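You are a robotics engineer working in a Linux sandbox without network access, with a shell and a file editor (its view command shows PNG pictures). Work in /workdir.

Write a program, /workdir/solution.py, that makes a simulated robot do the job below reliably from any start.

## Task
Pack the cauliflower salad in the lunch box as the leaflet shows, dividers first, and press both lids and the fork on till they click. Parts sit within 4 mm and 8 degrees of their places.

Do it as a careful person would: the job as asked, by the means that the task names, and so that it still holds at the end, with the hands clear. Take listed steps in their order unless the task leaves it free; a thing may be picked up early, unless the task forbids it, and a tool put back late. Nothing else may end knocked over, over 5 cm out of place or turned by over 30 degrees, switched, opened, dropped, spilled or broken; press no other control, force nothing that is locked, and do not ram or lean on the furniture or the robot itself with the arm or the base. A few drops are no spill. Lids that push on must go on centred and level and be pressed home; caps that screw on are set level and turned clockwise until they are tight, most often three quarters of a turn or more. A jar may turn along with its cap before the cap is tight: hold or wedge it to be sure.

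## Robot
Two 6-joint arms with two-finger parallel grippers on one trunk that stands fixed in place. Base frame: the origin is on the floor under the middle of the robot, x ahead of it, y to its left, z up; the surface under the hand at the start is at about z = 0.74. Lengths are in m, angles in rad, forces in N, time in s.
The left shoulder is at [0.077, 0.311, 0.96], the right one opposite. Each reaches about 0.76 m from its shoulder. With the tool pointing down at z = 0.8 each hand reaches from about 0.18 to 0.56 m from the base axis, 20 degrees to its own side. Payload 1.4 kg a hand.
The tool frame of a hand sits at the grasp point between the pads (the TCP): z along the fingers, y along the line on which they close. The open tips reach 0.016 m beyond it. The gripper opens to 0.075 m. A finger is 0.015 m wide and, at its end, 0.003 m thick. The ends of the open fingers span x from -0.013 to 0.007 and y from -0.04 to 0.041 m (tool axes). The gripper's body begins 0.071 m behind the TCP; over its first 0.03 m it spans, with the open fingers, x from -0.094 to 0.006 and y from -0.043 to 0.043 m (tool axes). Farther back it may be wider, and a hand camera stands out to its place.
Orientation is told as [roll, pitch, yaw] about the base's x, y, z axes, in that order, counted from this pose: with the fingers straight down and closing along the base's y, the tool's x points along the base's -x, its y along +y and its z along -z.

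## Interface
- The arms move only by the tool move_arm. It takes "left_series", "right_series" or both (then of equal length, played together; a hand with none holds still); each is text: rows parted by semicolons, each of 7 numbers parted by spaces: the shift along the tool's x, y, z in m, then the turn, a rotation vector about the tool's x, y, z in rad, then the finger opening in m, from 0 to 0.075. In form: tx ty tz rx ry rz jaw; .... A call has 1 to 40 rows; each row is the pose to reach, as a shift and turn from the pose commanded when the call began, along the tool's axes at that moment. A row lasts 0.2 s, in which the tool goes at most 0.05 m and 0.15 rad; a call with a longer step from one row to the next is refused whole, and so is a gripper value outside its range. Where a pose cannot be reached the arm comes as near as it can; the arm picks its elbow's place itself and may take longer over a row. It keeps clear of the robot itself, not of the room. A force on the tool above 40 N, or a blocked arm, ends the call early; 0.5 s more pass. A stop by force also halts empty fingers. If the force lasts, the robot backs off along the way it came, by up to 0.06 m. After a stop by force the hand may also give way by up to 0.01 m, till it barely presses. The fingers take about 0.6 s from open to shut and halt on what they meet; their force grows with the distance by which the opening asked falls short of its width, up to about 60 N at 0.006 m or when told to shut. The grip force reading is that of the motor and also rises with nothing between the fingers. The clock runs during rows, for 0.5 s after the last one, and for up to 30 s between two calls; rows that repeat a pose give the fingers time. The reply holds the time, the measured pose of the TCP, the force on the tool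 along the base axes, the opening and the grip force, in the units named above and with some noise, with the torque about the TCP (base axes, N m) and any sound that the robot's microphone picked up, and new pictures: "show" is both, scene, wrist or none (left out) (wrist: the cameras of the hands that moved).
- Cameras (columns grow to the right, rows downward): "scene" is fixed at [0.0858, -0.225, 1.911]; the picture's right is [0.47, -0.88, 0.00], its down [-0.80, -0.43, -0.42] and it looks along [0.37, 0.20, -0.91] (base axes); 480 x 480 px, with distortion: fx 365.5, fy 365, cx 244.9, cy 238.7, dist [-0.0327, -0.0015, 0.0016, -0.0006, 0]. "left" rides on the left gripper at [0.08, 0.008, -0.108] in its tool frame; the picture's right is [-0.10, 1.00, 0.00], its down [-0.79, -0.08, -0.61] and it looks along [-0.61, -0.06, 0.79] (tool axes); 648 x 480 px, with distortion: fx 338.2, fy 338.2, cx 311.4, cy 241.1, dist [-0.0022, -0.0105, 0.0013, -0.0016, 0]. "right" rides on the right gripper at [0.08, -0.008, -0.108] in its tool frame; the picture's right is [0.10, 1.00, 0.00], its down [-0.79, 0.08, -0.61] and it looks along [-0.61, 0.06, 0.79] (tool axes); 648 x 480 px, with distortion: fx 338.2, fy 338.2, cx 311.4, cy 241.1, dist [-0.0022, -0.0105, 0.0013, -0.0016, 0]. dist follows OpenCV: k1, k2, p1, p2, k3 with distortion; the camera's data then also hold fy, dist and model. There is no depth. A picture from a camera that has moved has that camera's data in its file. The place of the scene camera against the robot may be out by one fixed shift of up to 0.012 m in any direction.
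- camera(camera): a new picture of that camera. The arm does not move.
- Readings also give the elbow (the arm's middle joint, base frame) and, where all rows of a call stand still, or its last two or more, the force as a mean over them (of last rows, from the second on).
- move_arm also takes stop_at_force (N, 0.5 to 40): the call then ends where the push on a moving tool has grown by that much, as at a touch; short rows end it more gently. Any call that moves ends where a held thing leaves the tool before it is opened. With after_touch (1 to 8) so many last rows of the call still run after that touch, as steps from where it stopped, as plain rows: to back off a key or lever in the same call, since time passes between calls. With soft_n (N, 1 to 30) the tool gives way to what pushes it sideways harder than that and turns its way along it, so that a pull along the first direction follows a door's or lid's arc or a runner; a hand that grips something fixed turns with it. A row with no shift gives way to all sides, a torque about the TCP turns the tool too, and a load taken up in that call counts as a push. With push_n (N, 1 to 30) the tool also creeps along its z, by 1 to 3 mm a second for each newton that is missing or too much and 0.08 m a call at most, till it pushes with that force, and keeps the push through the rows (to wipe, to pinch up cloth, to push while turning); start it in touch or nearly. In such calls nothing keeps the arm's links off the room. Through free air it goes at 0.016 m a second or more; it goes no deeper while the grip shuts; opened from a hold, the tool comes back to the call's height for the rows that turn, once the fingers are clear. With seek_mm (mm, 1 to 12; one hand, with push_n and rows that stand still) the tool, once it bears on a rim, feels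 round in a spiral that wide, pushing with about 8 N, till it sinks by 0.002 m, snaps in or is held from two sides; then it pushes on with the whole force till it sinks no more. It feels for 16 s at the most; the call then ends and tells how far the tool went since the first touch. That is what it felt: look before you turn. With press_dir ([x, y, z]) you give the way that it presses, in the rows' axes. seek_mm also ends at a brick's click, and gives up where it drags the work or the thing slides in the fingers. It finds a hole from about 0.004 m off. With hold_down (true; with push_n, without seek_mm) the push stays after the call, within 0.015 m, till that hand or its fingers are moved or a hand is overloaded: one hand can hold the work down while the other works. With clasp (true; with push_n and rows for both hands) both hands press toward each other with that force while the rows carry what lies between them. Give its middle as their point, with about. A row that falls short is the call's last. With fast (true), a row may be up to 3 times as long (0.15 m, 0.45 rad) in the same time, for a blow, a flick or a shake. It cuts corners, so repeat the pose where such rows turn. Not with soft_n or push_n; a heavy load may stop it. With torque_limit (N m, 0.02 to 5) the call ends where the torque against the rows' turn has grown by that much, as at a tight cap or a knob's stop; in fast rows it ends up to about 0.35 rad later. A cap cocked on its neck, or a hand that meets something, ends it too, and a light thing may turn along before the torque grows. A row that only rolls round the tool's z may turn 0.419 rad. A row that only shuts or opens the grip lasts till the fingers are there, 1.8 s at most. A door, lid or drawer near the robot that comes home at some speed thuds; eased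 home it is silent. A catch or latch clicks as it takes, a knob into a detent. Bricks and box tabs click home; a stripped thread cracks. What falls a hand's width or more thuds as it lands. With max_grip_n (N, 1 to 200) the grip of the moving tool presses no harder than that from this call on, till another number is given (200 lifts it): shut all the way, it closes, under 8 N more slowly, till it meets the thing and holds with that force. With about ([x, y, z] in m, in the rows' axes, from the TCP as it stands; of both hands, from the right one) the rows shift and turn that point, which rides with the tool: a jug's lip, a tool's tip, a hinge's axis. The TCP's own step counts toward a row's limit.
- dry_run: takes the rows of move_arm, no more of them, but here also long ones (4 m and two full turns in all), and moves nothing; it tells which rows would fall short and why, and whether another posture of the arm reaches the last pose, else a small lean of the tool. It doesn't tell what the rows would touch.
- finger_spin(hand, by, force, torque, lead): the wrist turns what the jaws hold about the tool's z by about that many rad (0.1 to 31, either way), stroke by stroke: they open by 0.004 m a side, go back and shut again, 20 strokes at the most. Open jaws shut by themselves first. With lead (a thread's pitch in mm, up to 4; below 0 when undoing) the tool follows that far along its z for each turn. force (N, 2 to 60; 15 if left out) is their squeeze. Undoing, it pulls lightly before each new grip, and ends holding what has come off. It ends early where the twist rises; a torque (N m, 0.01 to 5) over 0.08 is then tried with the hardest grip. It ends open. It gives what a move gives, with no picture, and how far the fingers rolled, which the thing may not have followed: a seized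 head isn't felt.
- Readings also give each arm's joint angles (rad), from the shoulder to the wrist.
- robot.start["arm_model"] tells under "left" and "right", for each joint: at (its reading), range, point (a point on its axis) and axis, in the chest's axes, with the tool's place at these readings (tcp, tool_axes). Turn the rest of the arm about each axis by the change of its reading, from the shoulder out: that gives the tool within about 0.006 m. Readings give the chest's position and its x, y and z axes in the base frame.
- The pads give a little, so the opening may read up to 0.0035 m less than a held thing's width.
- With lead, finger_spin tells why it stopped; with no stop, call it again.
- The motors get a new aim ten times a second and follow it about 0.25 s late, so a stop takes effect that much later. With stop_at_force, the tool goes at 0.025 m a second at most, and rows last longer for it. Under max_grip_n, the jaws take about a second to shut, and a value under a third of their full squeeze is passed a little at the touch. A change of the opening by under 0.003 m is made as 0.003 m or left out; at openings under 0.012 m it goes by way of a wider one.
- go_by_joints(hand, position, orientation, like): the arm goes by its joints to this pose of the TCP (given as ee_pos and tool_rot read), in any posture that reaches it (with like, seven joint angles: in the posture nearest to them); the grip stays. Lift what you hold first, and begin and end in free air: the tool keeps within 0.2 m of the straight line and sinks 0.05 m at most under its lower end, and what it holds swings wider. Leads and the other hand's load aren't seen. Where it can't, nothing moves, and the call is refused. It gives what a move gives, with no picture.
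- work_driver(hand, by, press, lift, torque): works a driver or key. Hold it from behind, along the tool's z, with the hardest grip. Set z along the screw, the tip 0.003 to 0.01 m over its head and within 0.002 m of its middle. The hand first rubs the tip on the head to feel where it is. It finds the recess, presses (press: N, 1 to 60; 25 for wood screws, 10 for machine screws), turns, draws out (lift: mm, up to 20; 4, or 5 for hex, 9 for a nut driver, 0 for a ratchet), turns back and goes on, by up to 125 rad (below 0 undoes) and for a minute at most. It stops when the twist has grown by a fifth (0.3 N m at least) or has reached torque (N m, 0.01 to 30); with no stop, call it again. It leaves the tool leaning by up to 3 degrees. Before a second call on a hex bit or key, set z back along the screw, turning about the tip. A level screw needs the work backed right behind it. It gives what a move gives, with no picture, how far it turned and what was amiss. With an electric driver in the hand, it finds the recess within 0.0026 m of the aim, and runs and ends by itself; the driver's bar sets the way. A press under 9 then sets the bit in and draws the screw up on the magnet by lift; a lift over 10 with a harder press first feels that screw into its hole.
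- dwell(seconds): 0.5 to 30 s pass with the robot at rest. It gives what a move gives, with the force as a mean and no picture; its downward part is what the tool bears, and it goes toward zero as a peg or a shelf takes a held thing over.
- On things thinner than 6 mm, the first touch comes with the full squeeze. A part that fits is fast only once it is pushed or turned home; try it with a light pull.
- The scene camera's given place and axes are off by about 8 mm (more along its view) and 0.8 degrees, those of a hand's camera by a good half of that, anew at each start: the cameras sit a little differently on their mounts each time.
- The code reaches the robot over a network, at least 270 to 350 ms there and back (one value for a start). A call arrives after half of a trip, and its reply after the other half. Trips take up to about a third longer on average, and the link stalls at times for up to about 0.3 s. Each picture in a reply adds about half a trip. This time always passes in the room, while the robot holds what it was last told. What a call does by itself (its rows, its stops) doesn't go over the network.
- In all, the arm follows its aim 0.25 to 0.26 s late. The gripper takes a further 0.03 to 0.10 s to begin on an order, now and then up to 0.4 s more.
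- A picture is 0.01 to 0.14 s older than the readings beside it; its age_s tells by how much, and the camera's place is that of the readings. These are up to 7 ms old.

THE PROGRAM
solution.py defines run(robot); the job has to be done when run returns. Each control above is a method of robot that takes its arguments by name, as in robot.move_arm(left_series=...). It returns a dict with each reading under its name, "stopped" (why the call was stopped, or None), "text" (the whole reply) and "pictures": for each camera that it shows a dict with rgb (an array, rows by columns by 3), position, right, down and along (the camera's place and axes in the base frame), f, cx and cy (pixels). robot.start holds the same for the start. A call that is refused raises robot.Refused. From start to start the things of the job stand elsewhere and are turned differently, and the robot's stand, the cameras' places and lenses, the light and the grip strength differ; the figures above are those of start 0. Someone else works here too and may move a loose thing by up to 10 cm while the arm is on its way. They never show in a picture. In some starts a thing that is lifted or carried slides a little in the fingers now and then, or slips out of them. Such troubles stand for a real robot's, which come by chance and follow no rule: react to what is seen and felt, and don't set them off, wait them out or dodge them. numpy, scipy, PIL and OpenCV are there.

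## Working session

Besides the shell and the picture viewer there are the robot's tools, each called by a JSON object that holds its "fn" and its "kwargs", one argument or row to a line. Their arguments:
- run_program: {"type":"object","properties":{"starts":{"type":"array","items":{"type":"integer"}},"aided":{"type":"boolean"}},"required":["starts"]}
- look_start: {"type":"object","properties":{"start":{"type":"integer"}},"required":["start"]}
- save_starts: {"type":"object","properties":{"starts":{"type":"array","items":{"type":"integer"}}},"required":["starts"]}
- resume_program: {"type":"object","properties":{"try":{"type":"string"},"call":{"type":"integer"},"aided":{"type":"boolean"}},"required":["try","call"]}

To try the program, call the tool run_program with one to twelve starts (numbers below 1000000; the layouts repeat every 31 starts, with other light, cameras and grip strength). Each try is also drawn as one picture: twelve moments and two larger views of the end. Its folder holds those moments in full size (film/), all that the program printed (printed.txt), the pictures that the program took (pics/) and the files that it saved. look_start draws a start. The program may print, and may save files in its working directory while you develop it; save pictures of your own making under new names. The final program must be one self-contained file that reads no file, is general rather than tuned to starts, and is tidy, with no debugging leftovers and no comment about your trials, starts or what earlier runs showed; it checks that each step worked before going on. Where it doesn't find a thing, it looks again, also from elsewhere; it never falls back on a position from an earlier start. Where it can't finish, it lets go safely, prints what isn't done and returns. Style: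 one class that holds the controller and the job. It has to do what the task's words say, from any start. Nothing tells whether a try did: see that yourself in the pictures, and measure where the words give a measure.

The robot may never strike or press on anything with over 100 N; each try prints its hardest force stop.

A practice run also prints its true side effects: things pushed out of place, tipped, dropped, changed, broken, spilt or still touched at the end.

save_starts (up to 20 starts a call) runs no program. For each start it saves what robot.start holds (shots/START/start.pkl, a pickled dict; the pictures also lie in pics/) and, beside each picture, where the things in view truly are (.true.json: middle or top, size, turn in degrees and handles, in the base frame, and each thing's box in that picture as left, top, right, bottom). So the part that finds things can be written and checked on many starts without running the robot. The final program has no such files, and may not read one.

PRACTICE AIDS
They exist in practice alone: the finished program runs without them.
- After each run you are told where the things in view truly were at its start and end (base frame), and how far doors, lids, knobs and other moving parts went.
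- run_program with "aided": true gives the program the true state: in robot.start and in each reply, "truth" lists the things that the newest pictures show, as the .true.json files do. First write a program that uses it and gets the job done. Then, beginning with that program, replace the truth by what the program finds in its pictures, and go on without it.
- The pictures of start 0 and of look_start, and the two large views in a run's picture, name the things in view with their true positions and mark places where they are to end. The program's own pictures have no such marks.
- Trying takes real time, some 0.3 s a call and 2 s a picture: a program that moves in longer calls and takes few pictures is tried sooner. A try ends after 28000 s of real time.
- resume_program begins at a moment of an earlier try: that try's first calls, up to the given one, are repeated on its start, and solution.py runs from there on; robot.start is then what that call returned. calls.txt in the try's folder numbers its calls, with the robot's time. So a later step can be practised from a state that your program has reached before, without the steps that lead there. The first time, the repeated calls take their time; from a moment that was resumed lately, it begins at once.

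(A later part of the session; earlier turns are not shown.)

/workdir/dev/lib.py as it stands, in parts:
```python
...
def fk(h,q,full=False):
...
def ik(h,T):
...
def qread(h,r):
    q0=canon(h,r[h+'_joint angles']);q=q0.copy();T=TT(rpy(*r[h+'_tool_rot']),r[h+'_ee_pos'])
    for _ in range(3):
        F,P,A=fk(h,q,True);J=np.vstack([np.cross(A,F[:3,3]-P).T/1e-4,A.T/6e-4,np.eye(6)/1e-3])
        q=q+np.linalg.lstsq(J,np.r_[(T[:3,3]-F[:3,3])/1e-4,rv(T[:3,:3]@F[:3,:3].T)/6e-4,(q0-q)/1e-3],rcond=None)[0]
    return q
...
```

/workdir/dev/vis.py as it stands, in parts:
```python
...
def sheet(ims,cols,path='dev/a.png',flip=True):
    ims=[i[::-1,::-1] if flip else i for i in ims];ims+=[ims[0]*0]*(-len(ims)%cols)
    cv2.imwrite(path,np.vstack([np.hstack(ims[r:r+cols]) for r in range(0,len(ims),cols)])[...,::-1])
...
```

View /workdir/dev/a.png

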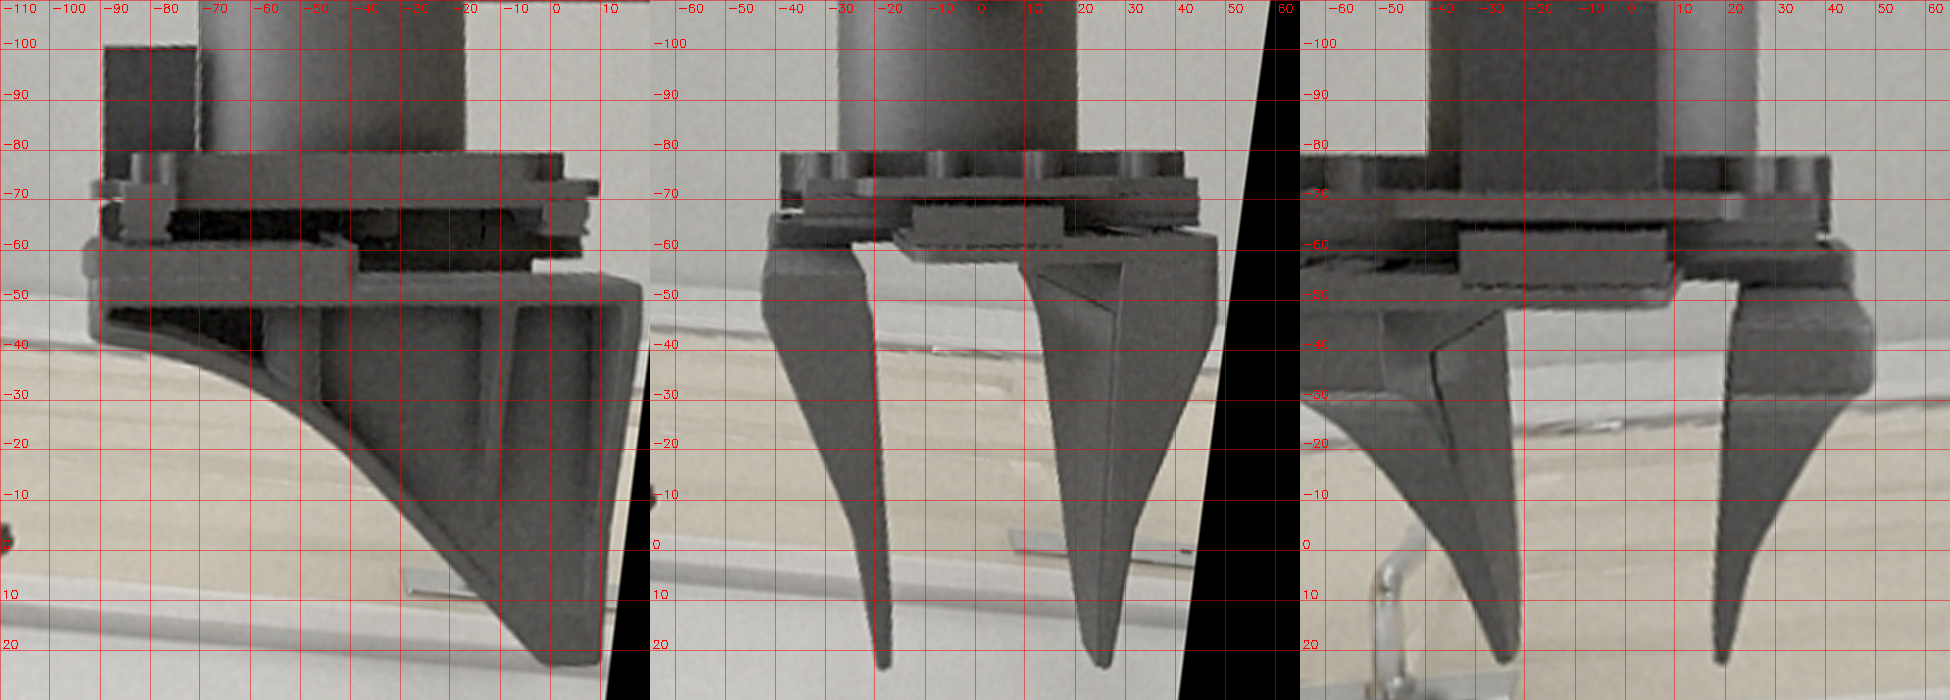

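```bash
cd /workdir; export OMP_NUM_THREADS=1; cat > dev/t9.py <<'EOF'
from vis import *
L=pickle.load(open('runs/005_start9/log.pkl','rb'))
for h in('left','right'):
    F=[l for l in L if l[1]==h and l[0] in('fr','dw')];A=[];B=[]
    for l in F:
        q=qread(h,l[3]);T,P,ax=fk(h,q,True);J=np.vstack([np.cross(ax,T[:3,3]-P).T,ax.T])
        B.append(J.T@np.r_[l[3][h+'_ft_force'],l[3][h+'_wrist_torque']]);A.append(ik(h,l[2])-q)
    A=np.array(A);B=np.array(B);print(np.linalg.lstsq(np.c_[A,np.ones(len(A))],B)[0].T.round(1))
ims=[]
for h,ks in(('left',(0,3)),('right',(5,8))):
  for k in ks:
    a=L[k][3]['pictures'][h]['rgb'][::-1,::-1]
    ims.append(cv2.resize((255*(a[200:310,180:480]/255.)**.7).astype(np.uint8),None,fx=3,fy=3,interpolation=cv2.INTER_CUBIC))
sheet(ims,2,flip=False)
EOF
python3 dev/t9.py
```

```text
[[-42.8  -1.7  -2.1   1.6  -3.2   1.5  -0.1]
 [ 12.2  -8.3 -58.4   3.5   1.2   3.1  -0.1]
 [ 20.   22.5 -90.    4.2   5.1   2.8  -0.1]
 [ 13.   26.7 -55.6  -0.1   3.8   0.9  -0.1]
 [-15.2  -0.5  -0.1   0.5  -5.2  -1.1  -0. ]
 [ -3.3   0.   -0.4   0.2  -0.4  -3.9  -0. ]]
[[-37.4  -3.9  -1.2  -0.7   2.7  -3.2  -0.1]
 [-12.1  -2.1 -63.   -7.1   3.6  -2.6   0.3]
 [-16.4  36.  -96.1 -11.9   8.1   2.6   0.7]
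 [ -9.5  36.1 -58.7 -10.7   5.4   3.1   0.4]
 [-14.6  -1.7  -0.7  -0.5  -2.7  -3.6  -0. ]
 [ -3.2  -0.4  -0.9   0.1   0.4  -5.3   0. ]]
```

View /workdir/dev/a.png

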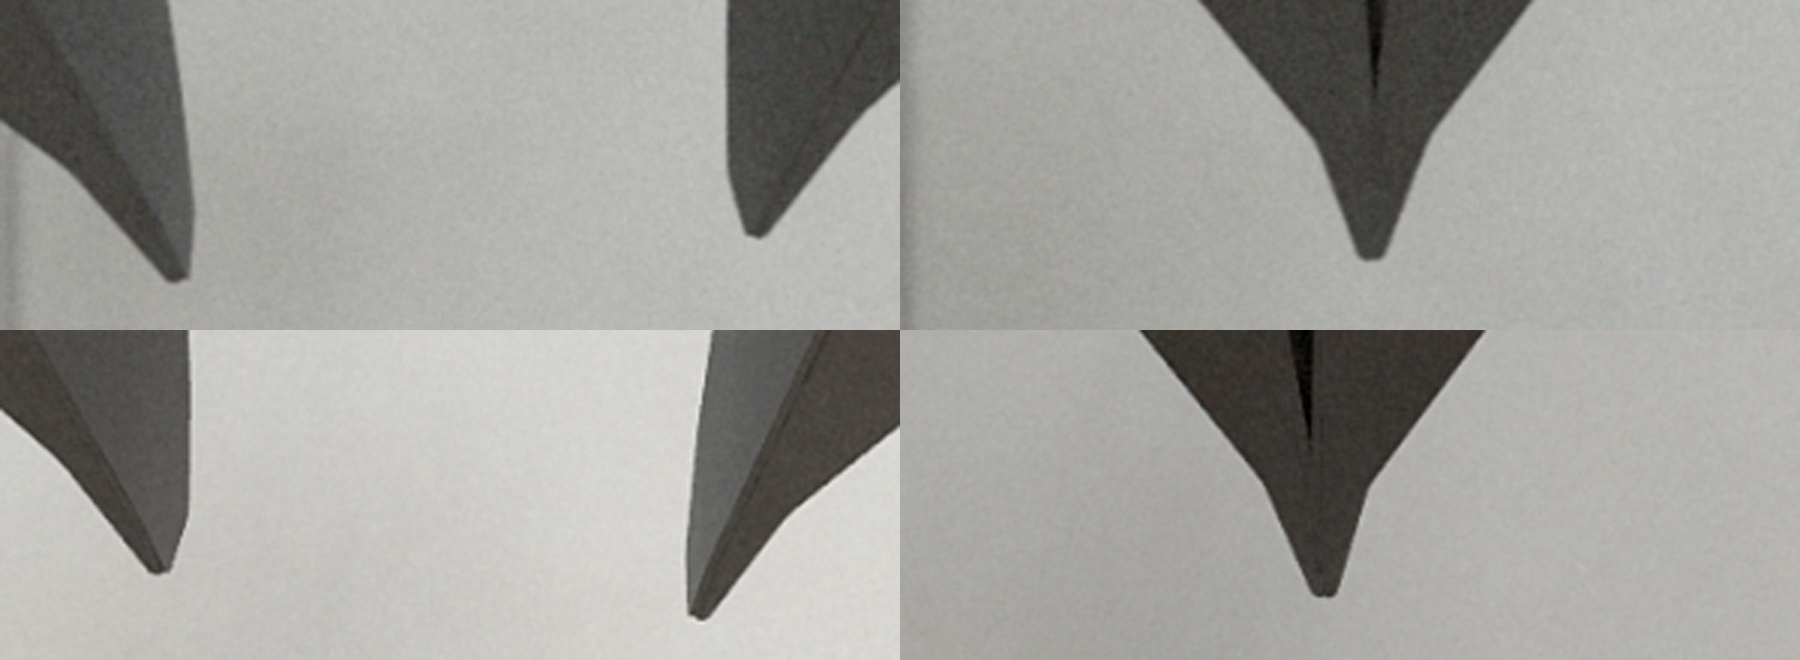

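```bash
cd /workdir; ls; ls dev runs shots; cat dev/lib.py; cat dev/vis.py
```

```text
dev
pics
runs
shots
solution.py
start0
dev:
__pycache__
a.png
b.png
ba0.02.pkl
ba1e-05.pkl
cal9.py
kin0.py
leaf.py
leaf2.py
leaf3.py
leafplane.pkl
lib.py
plot.py
poses0.pkl
poses1.pkl
scenes0.png
scenes1.png
t1.py
t2.py
t3.py
t4.py
t5.py
t6.py
t7.py
t8.py
t9.py
vis.py

runs:
002_start1
003_start1
004_start11
004_start4
004_start9
005_start9
006_start4
006_start9
007_start4
007_start9
008_start9

shots:
0
1
10
11
2
3
4
5
6
7
8
9
import pickle,numpy as np,time,cv2
from scipy.spatial.transform import Rotation as Rot
np.set_printoptions(precision=4,suppress=True,linewidth=170)
R0=np.diag([-1.,1,-1])
def rpy(r,p,y): return Rot.from_euler('xyz',[r,p,y]).as_matrix()@R0
def rx(a): c,s=np.cos(a),np.sin(a); return np.array([[1,0,0],[0,c,-s],[0,s,c]])
def ry(a): c,s=np.cos(a),np.sin(a); return np.array([[c,0,s],[0,1,0],[-s,0,c]])
def rz(a): c,s=np.cos(a),np.sin(a); return np.array([[c,-s,0],[s,c,0],[0,0,1]])
def TT(R,p):
    T=np.eye(4);T[:3,:3]=R;T[:3,3]=p;return T
def inv(T): return TT(T[:3,:3].T,-T[:3,:3].T@T[:3,3])
def rv(R): return Rot.from_matrix(R).as_rotvec()
def ex(w): return Rot.from_rotvec(w).as_matrix()
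def pose(p,head=0,lean=0): return TT(rpy(0,-lean,head),p)
SY={'left':.3,'right':-.3}
RT=np.array([[0,0,1.],[0,1,0],[-1,0,0]])
LO=np.array([-2.58,-1.535,.035-np.pi/2,-1.535,-1.535,-2.059]);HI=np.array([2.58,2.059,3.054-np.pi/2,1.535,1.535,2.059])
def canon(h,a):
    s=1 if h=='right' else -1
    return np.array([s*a[0],a[1],a[3]-np.pi/2,a[4],-s*(a[5]-np.pi/2),s*a[6]])
def fk(h,q,full=False):
    R=rz(q[0]);p=np.array([.06,SY[h],.96]);P=[p];A=[R[:,2]]
    p=p+R@[.02,0,0];P.append(p);A.append(R[:,1]);R=R@ry(q[1])
    p=p+R@[0,0,.264];P.append(p);A.append(R[:,1]);R=R@ry(q[2])
    p=p+R@[.245,0,.06];P.append(p);A.append(R[:,1]);R=R@ry(q[3])
    p=p+R@[.074,0,0];P.append(p);A.append(R[:,2]);R=R@rz(q[4])
    P.append(p);A.append(R[:,0]);R=R@rx(q[5])
    T=TT(R@RT,p+R@[.1663,0,-.044])
    return (T,np.array(P),np.array(A)) if full else T
def ik(h,T):
    R=T[:3,:3]@RT.T;W=T[:3,3]-R@[.1663,0,-.044]-[.06,SY[h],.96]
    q1=np.arctan2(W[1],W[0]);M=rz(-q1)@R
    q5=np.arcsin(np.clip(M[1,0],-1,1));s=np.arctan2(-M[2,0],M[0,0]);q6=np.arctan2(-M[1,2],M[1,1])
    x=np.hypot(W[0],W[1])-.02-.074*np.cos(s);z=W[2]+.074*np.sin(s)
    a,b=.264,np.hypot(.245,.06);d=np.hypot(x,z)
    c=(d*d-a*a-b*b)/(2*a*b)
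    if abs(c)>1: return None
    e=np.arccos(c);q2=np.arctan2(x,z)-np.arctan2(b*np.sin(e),a+b*np.cos(e));q3=e-np.arctan2(.245,.06)
    return np.array([q1,q2,q3,s-q2-q3,q5,q6])
def reach(h,T,m=.05,e=.35):
    q=ik(h,T)
    return q is not None and (q>LO+m).all() and (q<HI-m).all() and q[2]+np.arctan2(.245,.06)>e
class X:
    def __init__(s,robot):
        s.r=robot; s.last=robot.start; s.log=[]
        s.cmd={h:s.meas(h) for h in('left','right')}
        s.jaw={h:.075 if s.last[h+'_gripper_width']>.07 else 0 for h in('left','right')}
    def meas(s,h): return TT(rpy(*s.last[h+'_tool_rot']),s.last[h+'_ee_pos'])
    def go(s,h,T,show='wrist',tag='',hold=1,v=.04,jaw=None,**kw):
        if not reach(h,T,.02,.15): print('unreach',tag); return False
        if jaw is not None: s.jaw[h]=jaw
        C=s.cmd[h];q0=ik(h,C);q1=ik(h,T)
        n=int(max(np.linalg.norm(T[:3,3]-C[:3,3])/v,np.linalg.norm(rv(C[:3,:3].T@T[:3,:3]))/.11,0)*1.1)+1
        rows=[]
        for k in range(1,n+1):
            D=inv(C)@fk(h,q0+(q1-q0)*k/n); rows.append(np.r_[D[:3,3],rv(D[:3,:3]),s.jaw[h]])
        rows+=rows[-1:]*hold
        a={h+'_series':'; '.join(' '.join('%.5f'%v for v in r) for r in rows)}
        if show: a['show']=show
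        s.last=s.r.move_arm(**a,**kw); s.cmd[h]=T
        if s.last['stopped'] or 'reach' in s.last['text']: print(tag,s.last['text'])
        s.log.append((tag,h,T,s.last)); return True
    def cam(s,h,tag=''):
        s.last=s.r.camera(camera=h); s.log.append((tag,h,s.cmd.get(h),s.last))
    def save(s): pickle.dump(s.log,open('log.pkl','wb'))
def thing(tr,n): return [t for t in tr if t['name']==n]
def qread(h,r):
    q0=canon(h,r[h+'_joint angles']);q=q0.copy();T=TT(rpy(*r[h+'_tool_rot']),r[h+'_ee_pos'])
    for _ in range(3):
        F,P,A=fk(h,q,True);J=np.vstack([np.cross(A,F[:3,3]-P).T/1e-4,A.T/6e-4,np.eye(6)/1e-3])
        q=q+np.linalg.lstsq(J,np.r_[(T[:3,3]-F[:3,3])/1e-4,rv(T[:3,:3]@F[:3,:3].T)/6e-4,(q0-q)/1e-3],rcond=None)[0]
    return q
def series(x,h,qs,tag='',**kw):
    C=x.cmd[h];rows=[]
    for q in qs:
        D=inv(C)@fk(h,q); rows.append(np.r_[D[:3,3],rv(D[:3,:3]),x.jaw[h]])
    x.last=x.r.move_arm(**{h+'_series':'; '.join(' '.join('%.6f'%v for v in r) for r in rows)},**kw);x.cmd[h]=fk(h,qs[-1])
    if x.last['stopped'] or 'reach' in x.last['text']: print(tag,x.last['text'])
    x.log.append((tag,h,x.cmd[h],x.last))
from lib import *
class View:
    def __init__(s,pic):
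        s.rgb=pic['rgb'];s.im=s.rgb.astype(np.float32)
        s.f=np.array([pic['f'],pic.get('fy',pic['f'])]);s.c=np.array([pic['cx'],pic['cy']]);s.k=np.array(pic.get('dist',np.zeros(5)))
        R=np.array([pic['right'],pic['down'],pic['along']]).T
        u,_,v=np.linalg.svd(R); s.T0=TT(u@v,pic['position']); s.T=s.T0.copy()
    def pc(s,Q):
        z=np.maximum(Q[...,2],1e-3);x=Q[...,0]/z;y=Q[...,1]/z;r=np.minimum(x*x+y*y,2.5);k=s.k
        g=1+r*(k[0]+r*(k[1]+r*k[4]))
        return np.stack([x*g+2*k[2]*x*y+k[3]*(r+2*x*x),y*g+k[2]*(r+2*y*y)+2*k[3]*x*y],-1)*s.f+s.c
    def proj(s,P,T=None):
        T=s.T if T is None else T
        return s.pc((P-T[:3,3])@T[:3,:3])
    def rayc(s,uv):
        K=np.array([[s.f[0],0,s.c[0]],[0,s.f[1],s.c[1]],[0,0,1]])
        xy=cv2.undistortPoints(np.asarray(uv,float).reshape(-1,1,2),K,s.k).reshape(-1,2)
        return np.c_[xy,np.ones(len(xy))]
    def ray(s,uv): return s.rayc(uv)@s.T[:3,:3].T
    def onz(s,uv,z):
        d=s.ray(uv);return s.T[:3,3]+d*((z-s.T[2,3])/d[:,2])[:,None]
def samp(im,uv): return cv2.remap(im,uv[...,0].astype(np.float32),uv[...,1].astype(np.float32),cv2.INTER_LINEAR,borderMode=cv2.BORDER_REPLICATE)
def edges(v,score,uv,n,w,block=None):
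    """offset along n (outward) where score falls"""
    t=np.arange(-w-4,w+4.01,.5);G=uv[:,None]+t[None,:,None]*n[:,None]
    S=samp(score,G);C=samp(v.im,G)
    H,W=score.shape
    bad=(G[...,0]<1)|(G[...,0]>W-2)|(G[...,1]<1)|(G[...,1]>H-2)
    if block is not None: bad|=samp(block,G)>0
    k=np.r_[np.ones(4),0,-np.ones(4)]/4
    D=cv2.filter2D(S,-1,k[None].astype(np.float32),borderType=cv2.BORDER_REPLICATE)
    bad=cv2.dilate(bad.astype(np.uint8),np.ones((1,11),np.uint8))>0
    D[bad]=0;D[:,:8]=0;D[:,-8:]=0
    i=np.argmax(np.minimum(D,.8)*(1-.3*np.abs(t)/(w+4))+.05*D,1);a=np.arange(len(i));ok=D[a,i]>.45
    i=np.clip(i,8,len(t)-9)
    P=C[a[:,None],i[:,None]+np.arange(-5,6)]
    ci=P[:,:2].mean(1);co=P[:,-2:].mean(1);d=ci-co
    al=np.clip(((P-co[:,None])*d[:,None]).sum(-1)/((d*d).sum(-1)[:,None]+1e-6),0,1)
    return t[i]+(al.sum(1)-5.5)*.5,ok
def tealscore(v):
    im=cv2.GaussianBlur(v.im,(0,0),.7);r,g,b=im[...,0],im[...,1],im[...,2]
    return np.clip(((np.minimum(g,b*1.1)-r)/(g+12)-.10)/.16,0,1).astype(np.float32)
def fingermask(v):
    im=cv2.GaussianBlur(v.im,(0,0),1.2)
    m=((im.max(2)<95)&(im.max(2)-im.min(2)<14)).astype(np.uint8)
    m=cv2.morphologyEx(m,cv2.MORPH_OPEN,np.ones((3,3),np.uint8))
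    n,l=cv2.connectedComponents(m);ids=np.unique(l[-5:,200:450]);m=np.isin(l,ids[ids>0]).astype(np.uint8)
    return cv2.dilate(m,np.ones((5,5),np.uint8))
# box frame: x to the far wall, y to the left, z up from the table
G0=dict(hx=.081,hy=.118,h=.05,rc=.005,e=.0012,eb=.003, wx=.037,wy=-.083,wi=.022,wo=.025,yx=-.037,yy=-.083,yi=.023,yo=.026,rh=.008,fl=.003)
def boxmodel(c,g):
    P=[];N=[];K=[];D=[]
    hx,hy,h=g['hx'],g['hy'],g['h']
    vis={}
    for ax,sg in((0,1),(0,-1),(1,1),(1,-1)):
        o=np.zeros(3);o[ax]=sg;d=np.zeros(3);d[1-ax]=1;half=(hx,hy)[ax];ln=(hx,hy)[1-ax]-.008
        front=c@o>half;vis[ax,sg]=front
        t=np.linspace(-1,1,(40,28)[ax])*ln;e=g['eb'] if front else g['e']
        p=o*(half-e)+[0,0,e if front else h-e]+t[:,None]*d
        n=np.cross(p-c,d);n/=np.linalg.norm(n,axis=1)[:,None];n*=np.sign(n@(o+[0,0,-1 if front else 1]))[:,None]
        P.append(p+e*n);N.append(n);D.append(np.tile(d,(len(t),1)));K+=[1 if front else 0]*len(t)
    for sx in(1,-1):
        for sy in(1,-1):
            if vis[0,sx]!=vis[1,sy]:
                z=np.linspace(.008,h-.005,10);r=g['rc'];p=np.c_[np.full(10,sx*(hx-r)),np.full(10,sy*(hy-r)),z]
                n=np.cross(p-c,[0,0,1]);n/=np.linalg.norm(n,axis=1)[:,None];n*=np.sign(n@[sx,sy,0])[:,None]
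                P.append(p+r*n);N.append(n);D.append(np.tile([0,0,1.],(10,1)));K+=[2]*10
    for k in'wy':
        a=np.arange(24)*np.pi/12;u=np.c_[np.cos(a),np.sin(a),0*a];d=np.c_[-np.sin(a),np.cos(a),0*a];m=np.array([g[k+'x'],g[k+'y'],0])
        for r,sg in((g[k+'o'],1),(g[k+'i'],-1)):
            p=m+r*u;front=((c-p)*u).sum(1)*sg>0;p[:,2]=np.where(front,g['fl'],g.get(k+'h',g['rh']))
            P.append(p);N.append(u*sg);D.append(d);K+=list(np.where(front,4,3))
    P=np.vstack(P);K=np.array(K)
    s=(h-P[:,2])/(c[2]-P[:,2]);Q=P+s[:,None]*(c-P)
    ok=(K<3)|((np.abs(Q[:,0])<hx-.006)&(np.abs(Q[:,1])<hy-.006))
    return P,np.vstack(N),np.vstack(D),K,ok
def normals(v,T,P,N,D):
    uv=v.proj(P,T);t=v.proj(P+D*1e-4,T)-uv;n=np.c_[t[:,1],-t[:,0]];n/=np.linalg.norm(n,axis=1)[:,None]+1e-12
    n*=np.sign(((v.proj(P+N*1e-4,T)-uv)*n).sum(1))[:,None];return uv,n
def upd(T,x):
    c=T[:3,3];return TT(ex(x[3:])@T[:3,:3],c+x[:3])
def fitbox(v,T,g=G0,sched=(60,50,40,25,15,8,5,3,3),rings=True):
    sc=tealscore(v);blk=fingermask(v);Tp=T.copy()
    for w in sched:
        P,N,D,K,ok=boxmodel(T[:3,3],g);uv,n=normals(v,T,P,N,D)
        off,o=edges(v,sc,uv,n,w,blk);
        if rings and w<10:
            o2=K>=3;off[o2],o[o2]=edges(v,1-sc,uv[o2],n[o2],w,blk)
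        else: o&=K<3
        ok&=o&(((P-T[:3,3])@T[:3,2])>.03)
        tg=uv+off[:,None]*n;wk=np.array([1,.4*(w>10),1,1,.4])[K]
        for it in range(4):
            r=((v.proj(P,T)-tg)*n).sum(1)
            J=np.stack([((v.proj(P,upd(T,e*1e-5))-v.proj(P,T))*n).sum(1)/1e-5 for e in np.eye(6)],1)
            sg=max(w/6,.5);W=ok*wk**2/(1+(r/sg)**2)/sg**2
            Pr=np.diag(1/np.array([.015]*3+[.07]*3)**2)*(10 if w>10 else 1);e=np.r_[T[:3,3]-Tp[:3,3],rv(T[:3,:3]@Tp[:3,:3].T)]
            H=J.T@(J*W[:,None])+Pr;T=upd(T,-np.linalg.solve(H,J.T@(W*r)+Pr@e))
    return T,dict(tg=tg,n=n,ok=ok,K=K,r=r,H=H,c=T[:3,3])
def draw(v,uv,ok=None,sc=2,col=(255,0,255),im=None):
    if im is None: im=cv2.resize(v.rgb,None,fx=sc,fy=sc,interpolation=cv2.INTER_CUBIC)
    for i,p in enumerate(uv):
        if np.abs(p).max()<2000: cv2.circle(im,tuple(np.round((p+.5)*sc-.5).astype(int)),1,col if ok is None or ok[i] else (255,255,0),-1)
    return im
def sheet(ims,cols,path='dev/a.png',flip=True):
    ims=[i[::-1,::-1] if flip else i for i in ims];ims+=[ims[0]*0]*(-len(ims)%cols)
    cv2.imwrite(path,np.vstack([np.hstack(ims[r:r+cols]) for r in range(0,len(ims),cols)])[...,::-1])
def boxpose(tr):
    t=thing(tr,'lunch box')[0];return TT(rz(np.radians(t['yaw']+90)),[*t['centre'][:2],.74])
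```

View /workdir/start0/pics/000_scene.png

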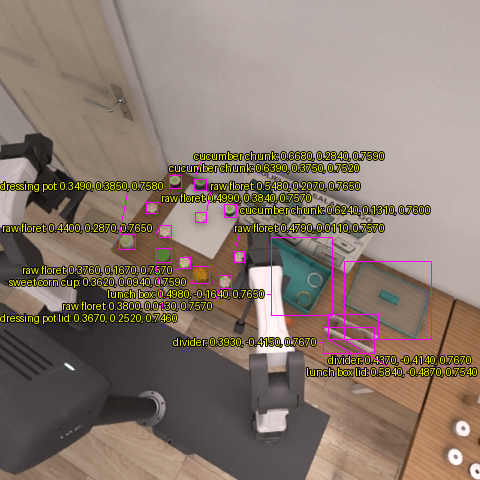

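```bash
cd /workdir; cat dev/cal9.py; echo ------; cat dev/t7.py; echo -----; cat shots/0/pics/*scene*.true.json | head -c 3500; ls shots/0 shots/0/pics; ls runs/005_start9 runs/005_start9/pics | head -60
```

```text
from vis import *
g,z,NZ,Mts=pickle.load(open('/workdir/dev/ba0.02.pkl','rb'))
groups=[(st,h) for st in(4,9,11) for h in('left','right')]
def calview(st,h,pic):
    v=View(pic);x=z[groups.index((st,h))*15:];q=ik(h,v.T0@inv(Mts[st,h]))
    v.T=fk(h,q+x[:6])@Mts[st,h]@TT(ex(x[9:12]),x[6:9]);return v
------
from t5 import *
import scipy.sparse as sp
V=[]
for st in(4,9,11):
    V+=[View(l[3]['pictures'][l[1]]) for l in pickle.load(open(f'runs/004_start{st}/log.pkl','rb')) if l[0]=='box']
g['wh']=g['yh']=g['rh']
keys=['wx','wy','wi','wo','yx','yy','yi','yo','wh','yh','fl','rc','e','hx','hy']
groups=[(st,h) for st in(4,9,11) for h in('left','right')]
Mts={}
for st,h in groups:
    M=[m for m in meta if m['st']==st and m['h']==h]
    Mt=np.mean([inv(m['tool'])@m['T0'] for m in M],0);u,_,vv=np.linalg.svd(Mt[:3,:3]);Mt[:3,:3]=u@vv;Mts[st,h]=Mt
    for i,m in enumerate(M):
        m['qq']=ik(h,m['T0']@inv(Mt));m['tau']=grav(h,m['qq']);m['dir']=np.sign(m['qq']-M[i-1]['qq']) if i else np.zeros(6)
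# x: per group 6 off,6 mount,3 box ; shared: 6 dir,6 grav ; per view 6 joint noise
def pred(m,x,sh,nz):
    q=m['qq']+x[:6]+sh[:6]*m['dir']+sh[6:12]*m['tau']+nz
    return inv(m['B']@TT(rz(x[14])@ex([sh[12],sh[13],0]),[x[12],x[13],sh[14]]))@fk(m['h'],q)@Mts[m['st'],m['h']]@TT(ex(x[9:12]),x[6:9])
NS=15;n0=15*6+NS+len(keys);z=np.zeros(n0);NZ=np.zeros((len(V),6))
tilt=float(sys.argv[1])
sg=np.r_[np.tile(np.r_[[.05]*6,[.007]*3,[.008]*3,.0004,.0004,.005],6),[.01]*6,[.02]*6,tilt,tilt,1e-4,[.003]*len(keys)]
g0=dict(g);info=[None]*len(V)
for it in range(8):
    g={**g0,**{a:g0[a]+z[90+NS+k] for k,a in enumerate(keys)}}
    H=np.diag(1/sg**2);b=z/sg**2;back=[];cost=0;rs=[]
    for k,(v,m) in enumerate(zip(V,meta)):
        gi=groups.index((m['st'],m['h']));idx=np.r_[gi*15:gi*15+15,90:n0];y=np.r_[z[idx[:15+NS]],NZ[k]]
        F=lambda y:pred(m,y[:15],y[15:15+NS],y[15+NS:]);T=F(y)
        if it in(0,4): info[k]=fitbox(v,m['T'] if it==0 else T,g,sched=(3,3))[1];i=info[k]
        i=info[k];P=boxmodel(i['c'],g)[0]
        if len(P)!=len(i['n']): back.append(None);continue
        f=lambda P,T:((v.proj(P,T)-i['tg'])*i['n']).sum(1)
        r=f(P,T);s=max(.6,30/4**it);W=i['ok']*np.array([1,0,1,1,.3])[i['K']]**2/(1+(r/s)**2)/.5**2
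        J=np.stack([(f(P,F(y+e*1e-6))-r)/1e-6 for e in np.eye(len(y))],1)
        Jg=np.stack([(f(boxmodel(i['c'],{**g,a:g[a]+1e-7})[0],T)-r)/1e-7 for a in keys],1);Jg[np.abs(Jg)>1e4]=0
        Jp=J[:,-6:];Jg=np.c_[J[:,:-6],Jg]
        A=np.linalg.inv(Jp.T@(Jp*W[:,None])+np.eye(6)/.0015**2);Bm=Jg.T@(Jp*W[:,None]);bp=Jp.T@(W*r)+NZ[k]/.0015**2
        H[np.ix_(idx,idx)]+=Jg.T@(Jg*W[:,None])-Bm@A@Bm.T;b[idx]+=Jg.T@(W*r)-Bm@A@bp;back.append((idx,A,Bm,bp));cost+=(W*r*r).sum();rs+=list(np.c_[r,i['K']][i['ok']])
    d=-np.linalg.solve(H,b);z+=d;rs=np.array(rs)
    for k,q in enumerate(back):
        if q: NZ[k]-=q[1]@(q[3]+q[2].T@d[q[0]])
print(cost,{a:round(float(g[a])*1000,2) for a in keys},[(float(np.median(rs[rs[:,1]==k,0]).round(2)),float(np.median(np.abs(rs[rs[:,1]==k,0])).round(2))) for k in(0,2,3,4)])
print('shared',np.degrees(z[90:90+NS]).round(2),'noise',np.degrees(NZ.std(0)).round(3))
for gi,gr in enumerate(groups): x=z[gi*15:];print(gr,np.degrees(x[:6]).round(2),(x[6:9]*1000).round(1),np.degrees(x[9:12]).round(2),(x[12:14]*1000).round(1),np.degrees(x[14]).round(2))
pickle.dump((g,z,NZ,Mts),open(f'dev/ba{tilt}.pkl','wb'))
-----
{"time_s": 0.0, "things": [{"name": "lunch box", "centre": [0.498, -0.164, 0.765], "size": [0.236, 0.162, 0.05], "yaw": -95.0, "tilt": 0, "foot_top_z": [0.74, 0.79], "box": [271, 237, 332, 315]}, {"name": "divider", "centre": [0.393, -0.415, 0.767], "size": [0.155, 0.003, 0.044], "yaw": -89.0, "tilt": 0, "foot_top_z": [0.745, 0.789], "box": [323, 327, 374, 353]}, {"name": "divider", "centre": [0.437, -0.414, 0.767], "size": [0.155, 0.003, 0.044], "yaw": -89.0, "tilt": 0, "foot_top_z": [0.745, 0.789], "box": [328, 314, 378, 339]}, {"name": "raw floret", "centre": [0.479, 0.011, 0.757], "size": [0.041, 0.039, 0.034], "yaw": 40.0, "tilt": 0, "foot_top_z":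 [0.74, 0.774], "box": [234, 251, 244, 262]}, {"name": "raw floret", "centre": [0.44, 0.287, 0.765], "size": [0.041, 0.039, 0.034], "yaw": -91.0, "tilt": 0, "foot_top_z": [0.748, 0.782], "box": [159, 225, 171, 237]}, {"name": "raw floret", "centre": [0.376, 0.167, 0.757], "size": [0.041, 0.039, 0.034], "yaw": -109.0, "tilt": 0, "foot_top_z": [0.74, 0.774], "box": [179, 257, 190, 268]}, {"name": "raw floret", "centre": [0.499, 0.384, 0.757], "size": [0.041, 0.039, 0.034], "yaw": 34.0, "tilt": 0, "foot_top_z": [0.74, 0.774], "box": [146, 202, 157, 213]}, {"name": "raw floret", "centre": [0.548, 0.207, 0.765], "size": [0.041, 0.039, 0.034], "yaw": 98.0, "tilt": 0, "foot_top_z": [0.748, 0.782], "box": [195, 212, 206, 222]}, {"name": "raw floret", "centre": [0.38, 0.013, 0.757], "size": [0.041, 0.039, 0.034], "yaw": -163.0, "tilt": 0, "foot_top_z": [0.74, 0.774], "box": [219, 275, 231, 288]}, {"name": "cucumber chunk", "centre": [0.639, 0.375, 0.752], "size": [0.042, 0.042, 0.024], "yaw": -89.0, "tilt": 0, "foot_top_z": [0.74, 0.764], "box": [169, 175, 181, 188]}, {"name": "cucumber chunk", "centre": [0.668, 0.284, 0.759], "size": [0.042, 0.042, 0.024], "yaw": -31.0, "tilt": 22, "foot_top_z": [0.737, 0.781], "box": [194, 179, 206, 190]}, {"name": "cucumber chunk", "centre": [0.624, 0.131, 0.76], "size": [0.042, 0.042, 0.024], "yaw": -28.0, "tilt": 0, "foot_top_z": [0.748, 0.772], "box": [224, 204, 236, 217]}, {"name": "sweet corn cup", "centre": [0.362, 0.094, 0.759], "size": [0.053, 0.053, 0.038], "yaw": 11.0, "tilt": 0, "foot_top_z": [0.74, 0.778], "box": [193, 266, 209, 283]}, {"name": "dressing pot", "centre": [0.349, 0.385, 0.758], "size": [0.045, 0.045, 0.037], "yaw": -80.0, "tilt": 0, "foot_top_z": [0.74, 0.777], "box": [119, 234, 135, 249]}, {"name": "dressing pot lid",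 "centre": [0.367, 0.252, 0.746], "size": [0.052, 0.052, 0.012], "yaw": -86.0, "tilt": 0, "foot_top_z": [0.74, 0.752], "box": [155, 248, 171, 262]}, {"name": "lunch box lid", "centre": [0.584, -0.487, 0.754], "size": [0.244, 0.17, 0.029], "yaw": -90.0, "tilt": 0, "foot_top_z": [0.74, 0.769], "box": [344, 261, 431, 339]}]}shots/0:
pics
start.pkl

shots/0/pics:
000_left.json
000_left.png
000_left.true.json
000_right.json
000_right.png
000_right.true.json
000_scene.json
000_scene.png
000_scene.true.json
runs/005_start9:
calls.txt
film
film.png
log.pkl
pics
printed.txt
solution.py

runs/005_start9/pics:
087_left.json
087_left.png
088_left.json
088_left.png
090_left.json
090_left.png
091_left.json
091_left.png
092_left.json
092_left.png
093_right.json
093_right.png
095_right.json
095_right.png
096_right.json
096_right.png
097_right.json
097_right.png
098_right.json
098_right.png
099_right.json
099_right.png
100_right.json
100_right.png
102_right.json
102_right.png
103_right.json
103_right.png
104_right.json
104_right.png
105_right.json
105_right.png
106_right.json
106_right.png
108_right.json
108_right.png
109_right.json
109_right.png
111_right.json
111_right.png
113_right.json
113_right.png
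114_right.json
114_right.png
115_right.json
115_right.png
116_right.json
116_right.png
117_right.json
117_right.png
```

View /workdir/dev/scenes0.png

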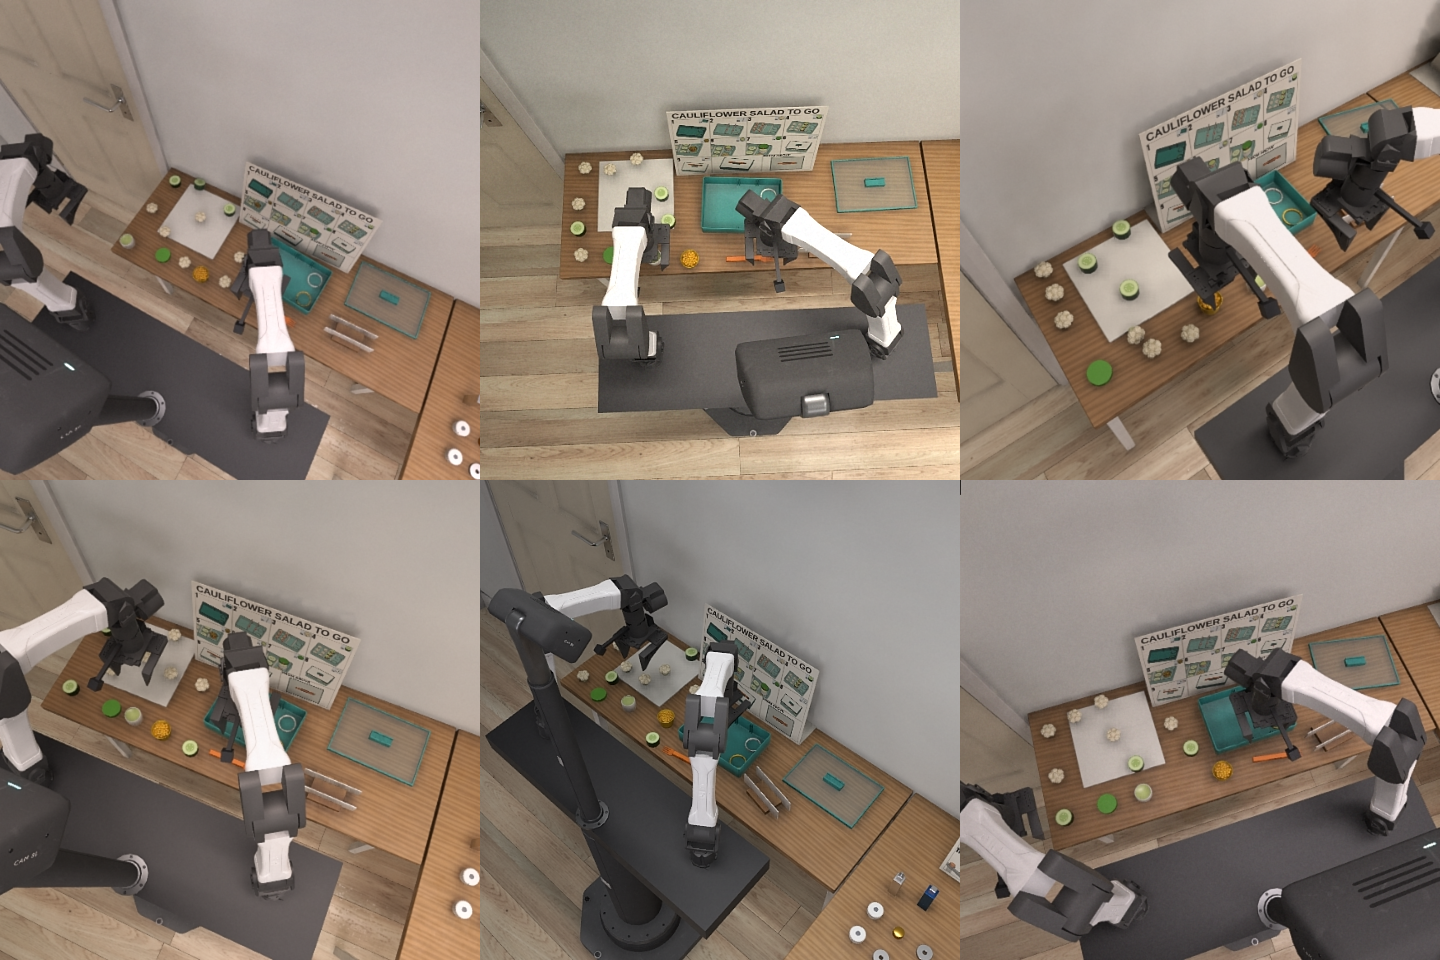

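```bash
cd /workdir; cat > dev/s1.py <<'E'
from vis import *
import glob
ims=[]
for st in (0,1,2):
    d=pickle.load(open(f'/workdir/shots/{st}/start.pkl','rb'))
    for h in('left','right'): ims.append(d['pictures'][h]['rgb'])
sheet(ims,2)
for st in range(12):
    d=pickle.load(open(f'/workdir/shots/{st}/start.pkl','rb'))
    print(st,[ (np.round(d[h+'_ee_pos'],2),np.round(d[h+'_tool_rot'],2),d[h+'_gripper_width']) for h in('left','right')])
E
PYTHONPATH=dev OMP_NUM_THREADS=1 python dev/s1.py; cat runs/003_start1/calls.txt | head -40; ls runs/003_start1/pics | grep png
```

```text
1 3.5 s move_arm
2 6.9 s move_arm
3 9.7 s move_arm
4 12.2 s move_arm
5 14.5 s move_arm
6 16.8 s move_arm
7 18.9 s move_arm
8 20.9 s move_arm
9 23.3 s move_arm
10 25.4 s move_arm
11 26.6 s move_arm
12 29.7 s move_arm
13 32.1 s move_arm
14 33.9 s move_arm
15 35.1 s move_arm
16 38.0 s move_arm
17 40.6 s move_arm
000_left.png
000_right.png
000_scene.png
001_right.png
002_left.png
004_left.png
004_scene.png
005_left.png
006_left.png
007_left.png
009_left.png
010_left.png
011_left.png
013_left.png
014_left.png
015_right.png
017_right.png
018_right.png
021_left.png
022_left.png
022_scene.pngTraceback (most recent call last):
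  File "/workdir/dev/s1.py", line 1, in <module>
    from vis import *
  File "/workdir/dev/vis.py", line 1, in <module>
    from lib import *
  File "/workdir/dev/lib.py", line 1, in <module>
    import pickle,numpy as np,time,cv2
ModuleNotFoundError: No module named 'cv2'
```

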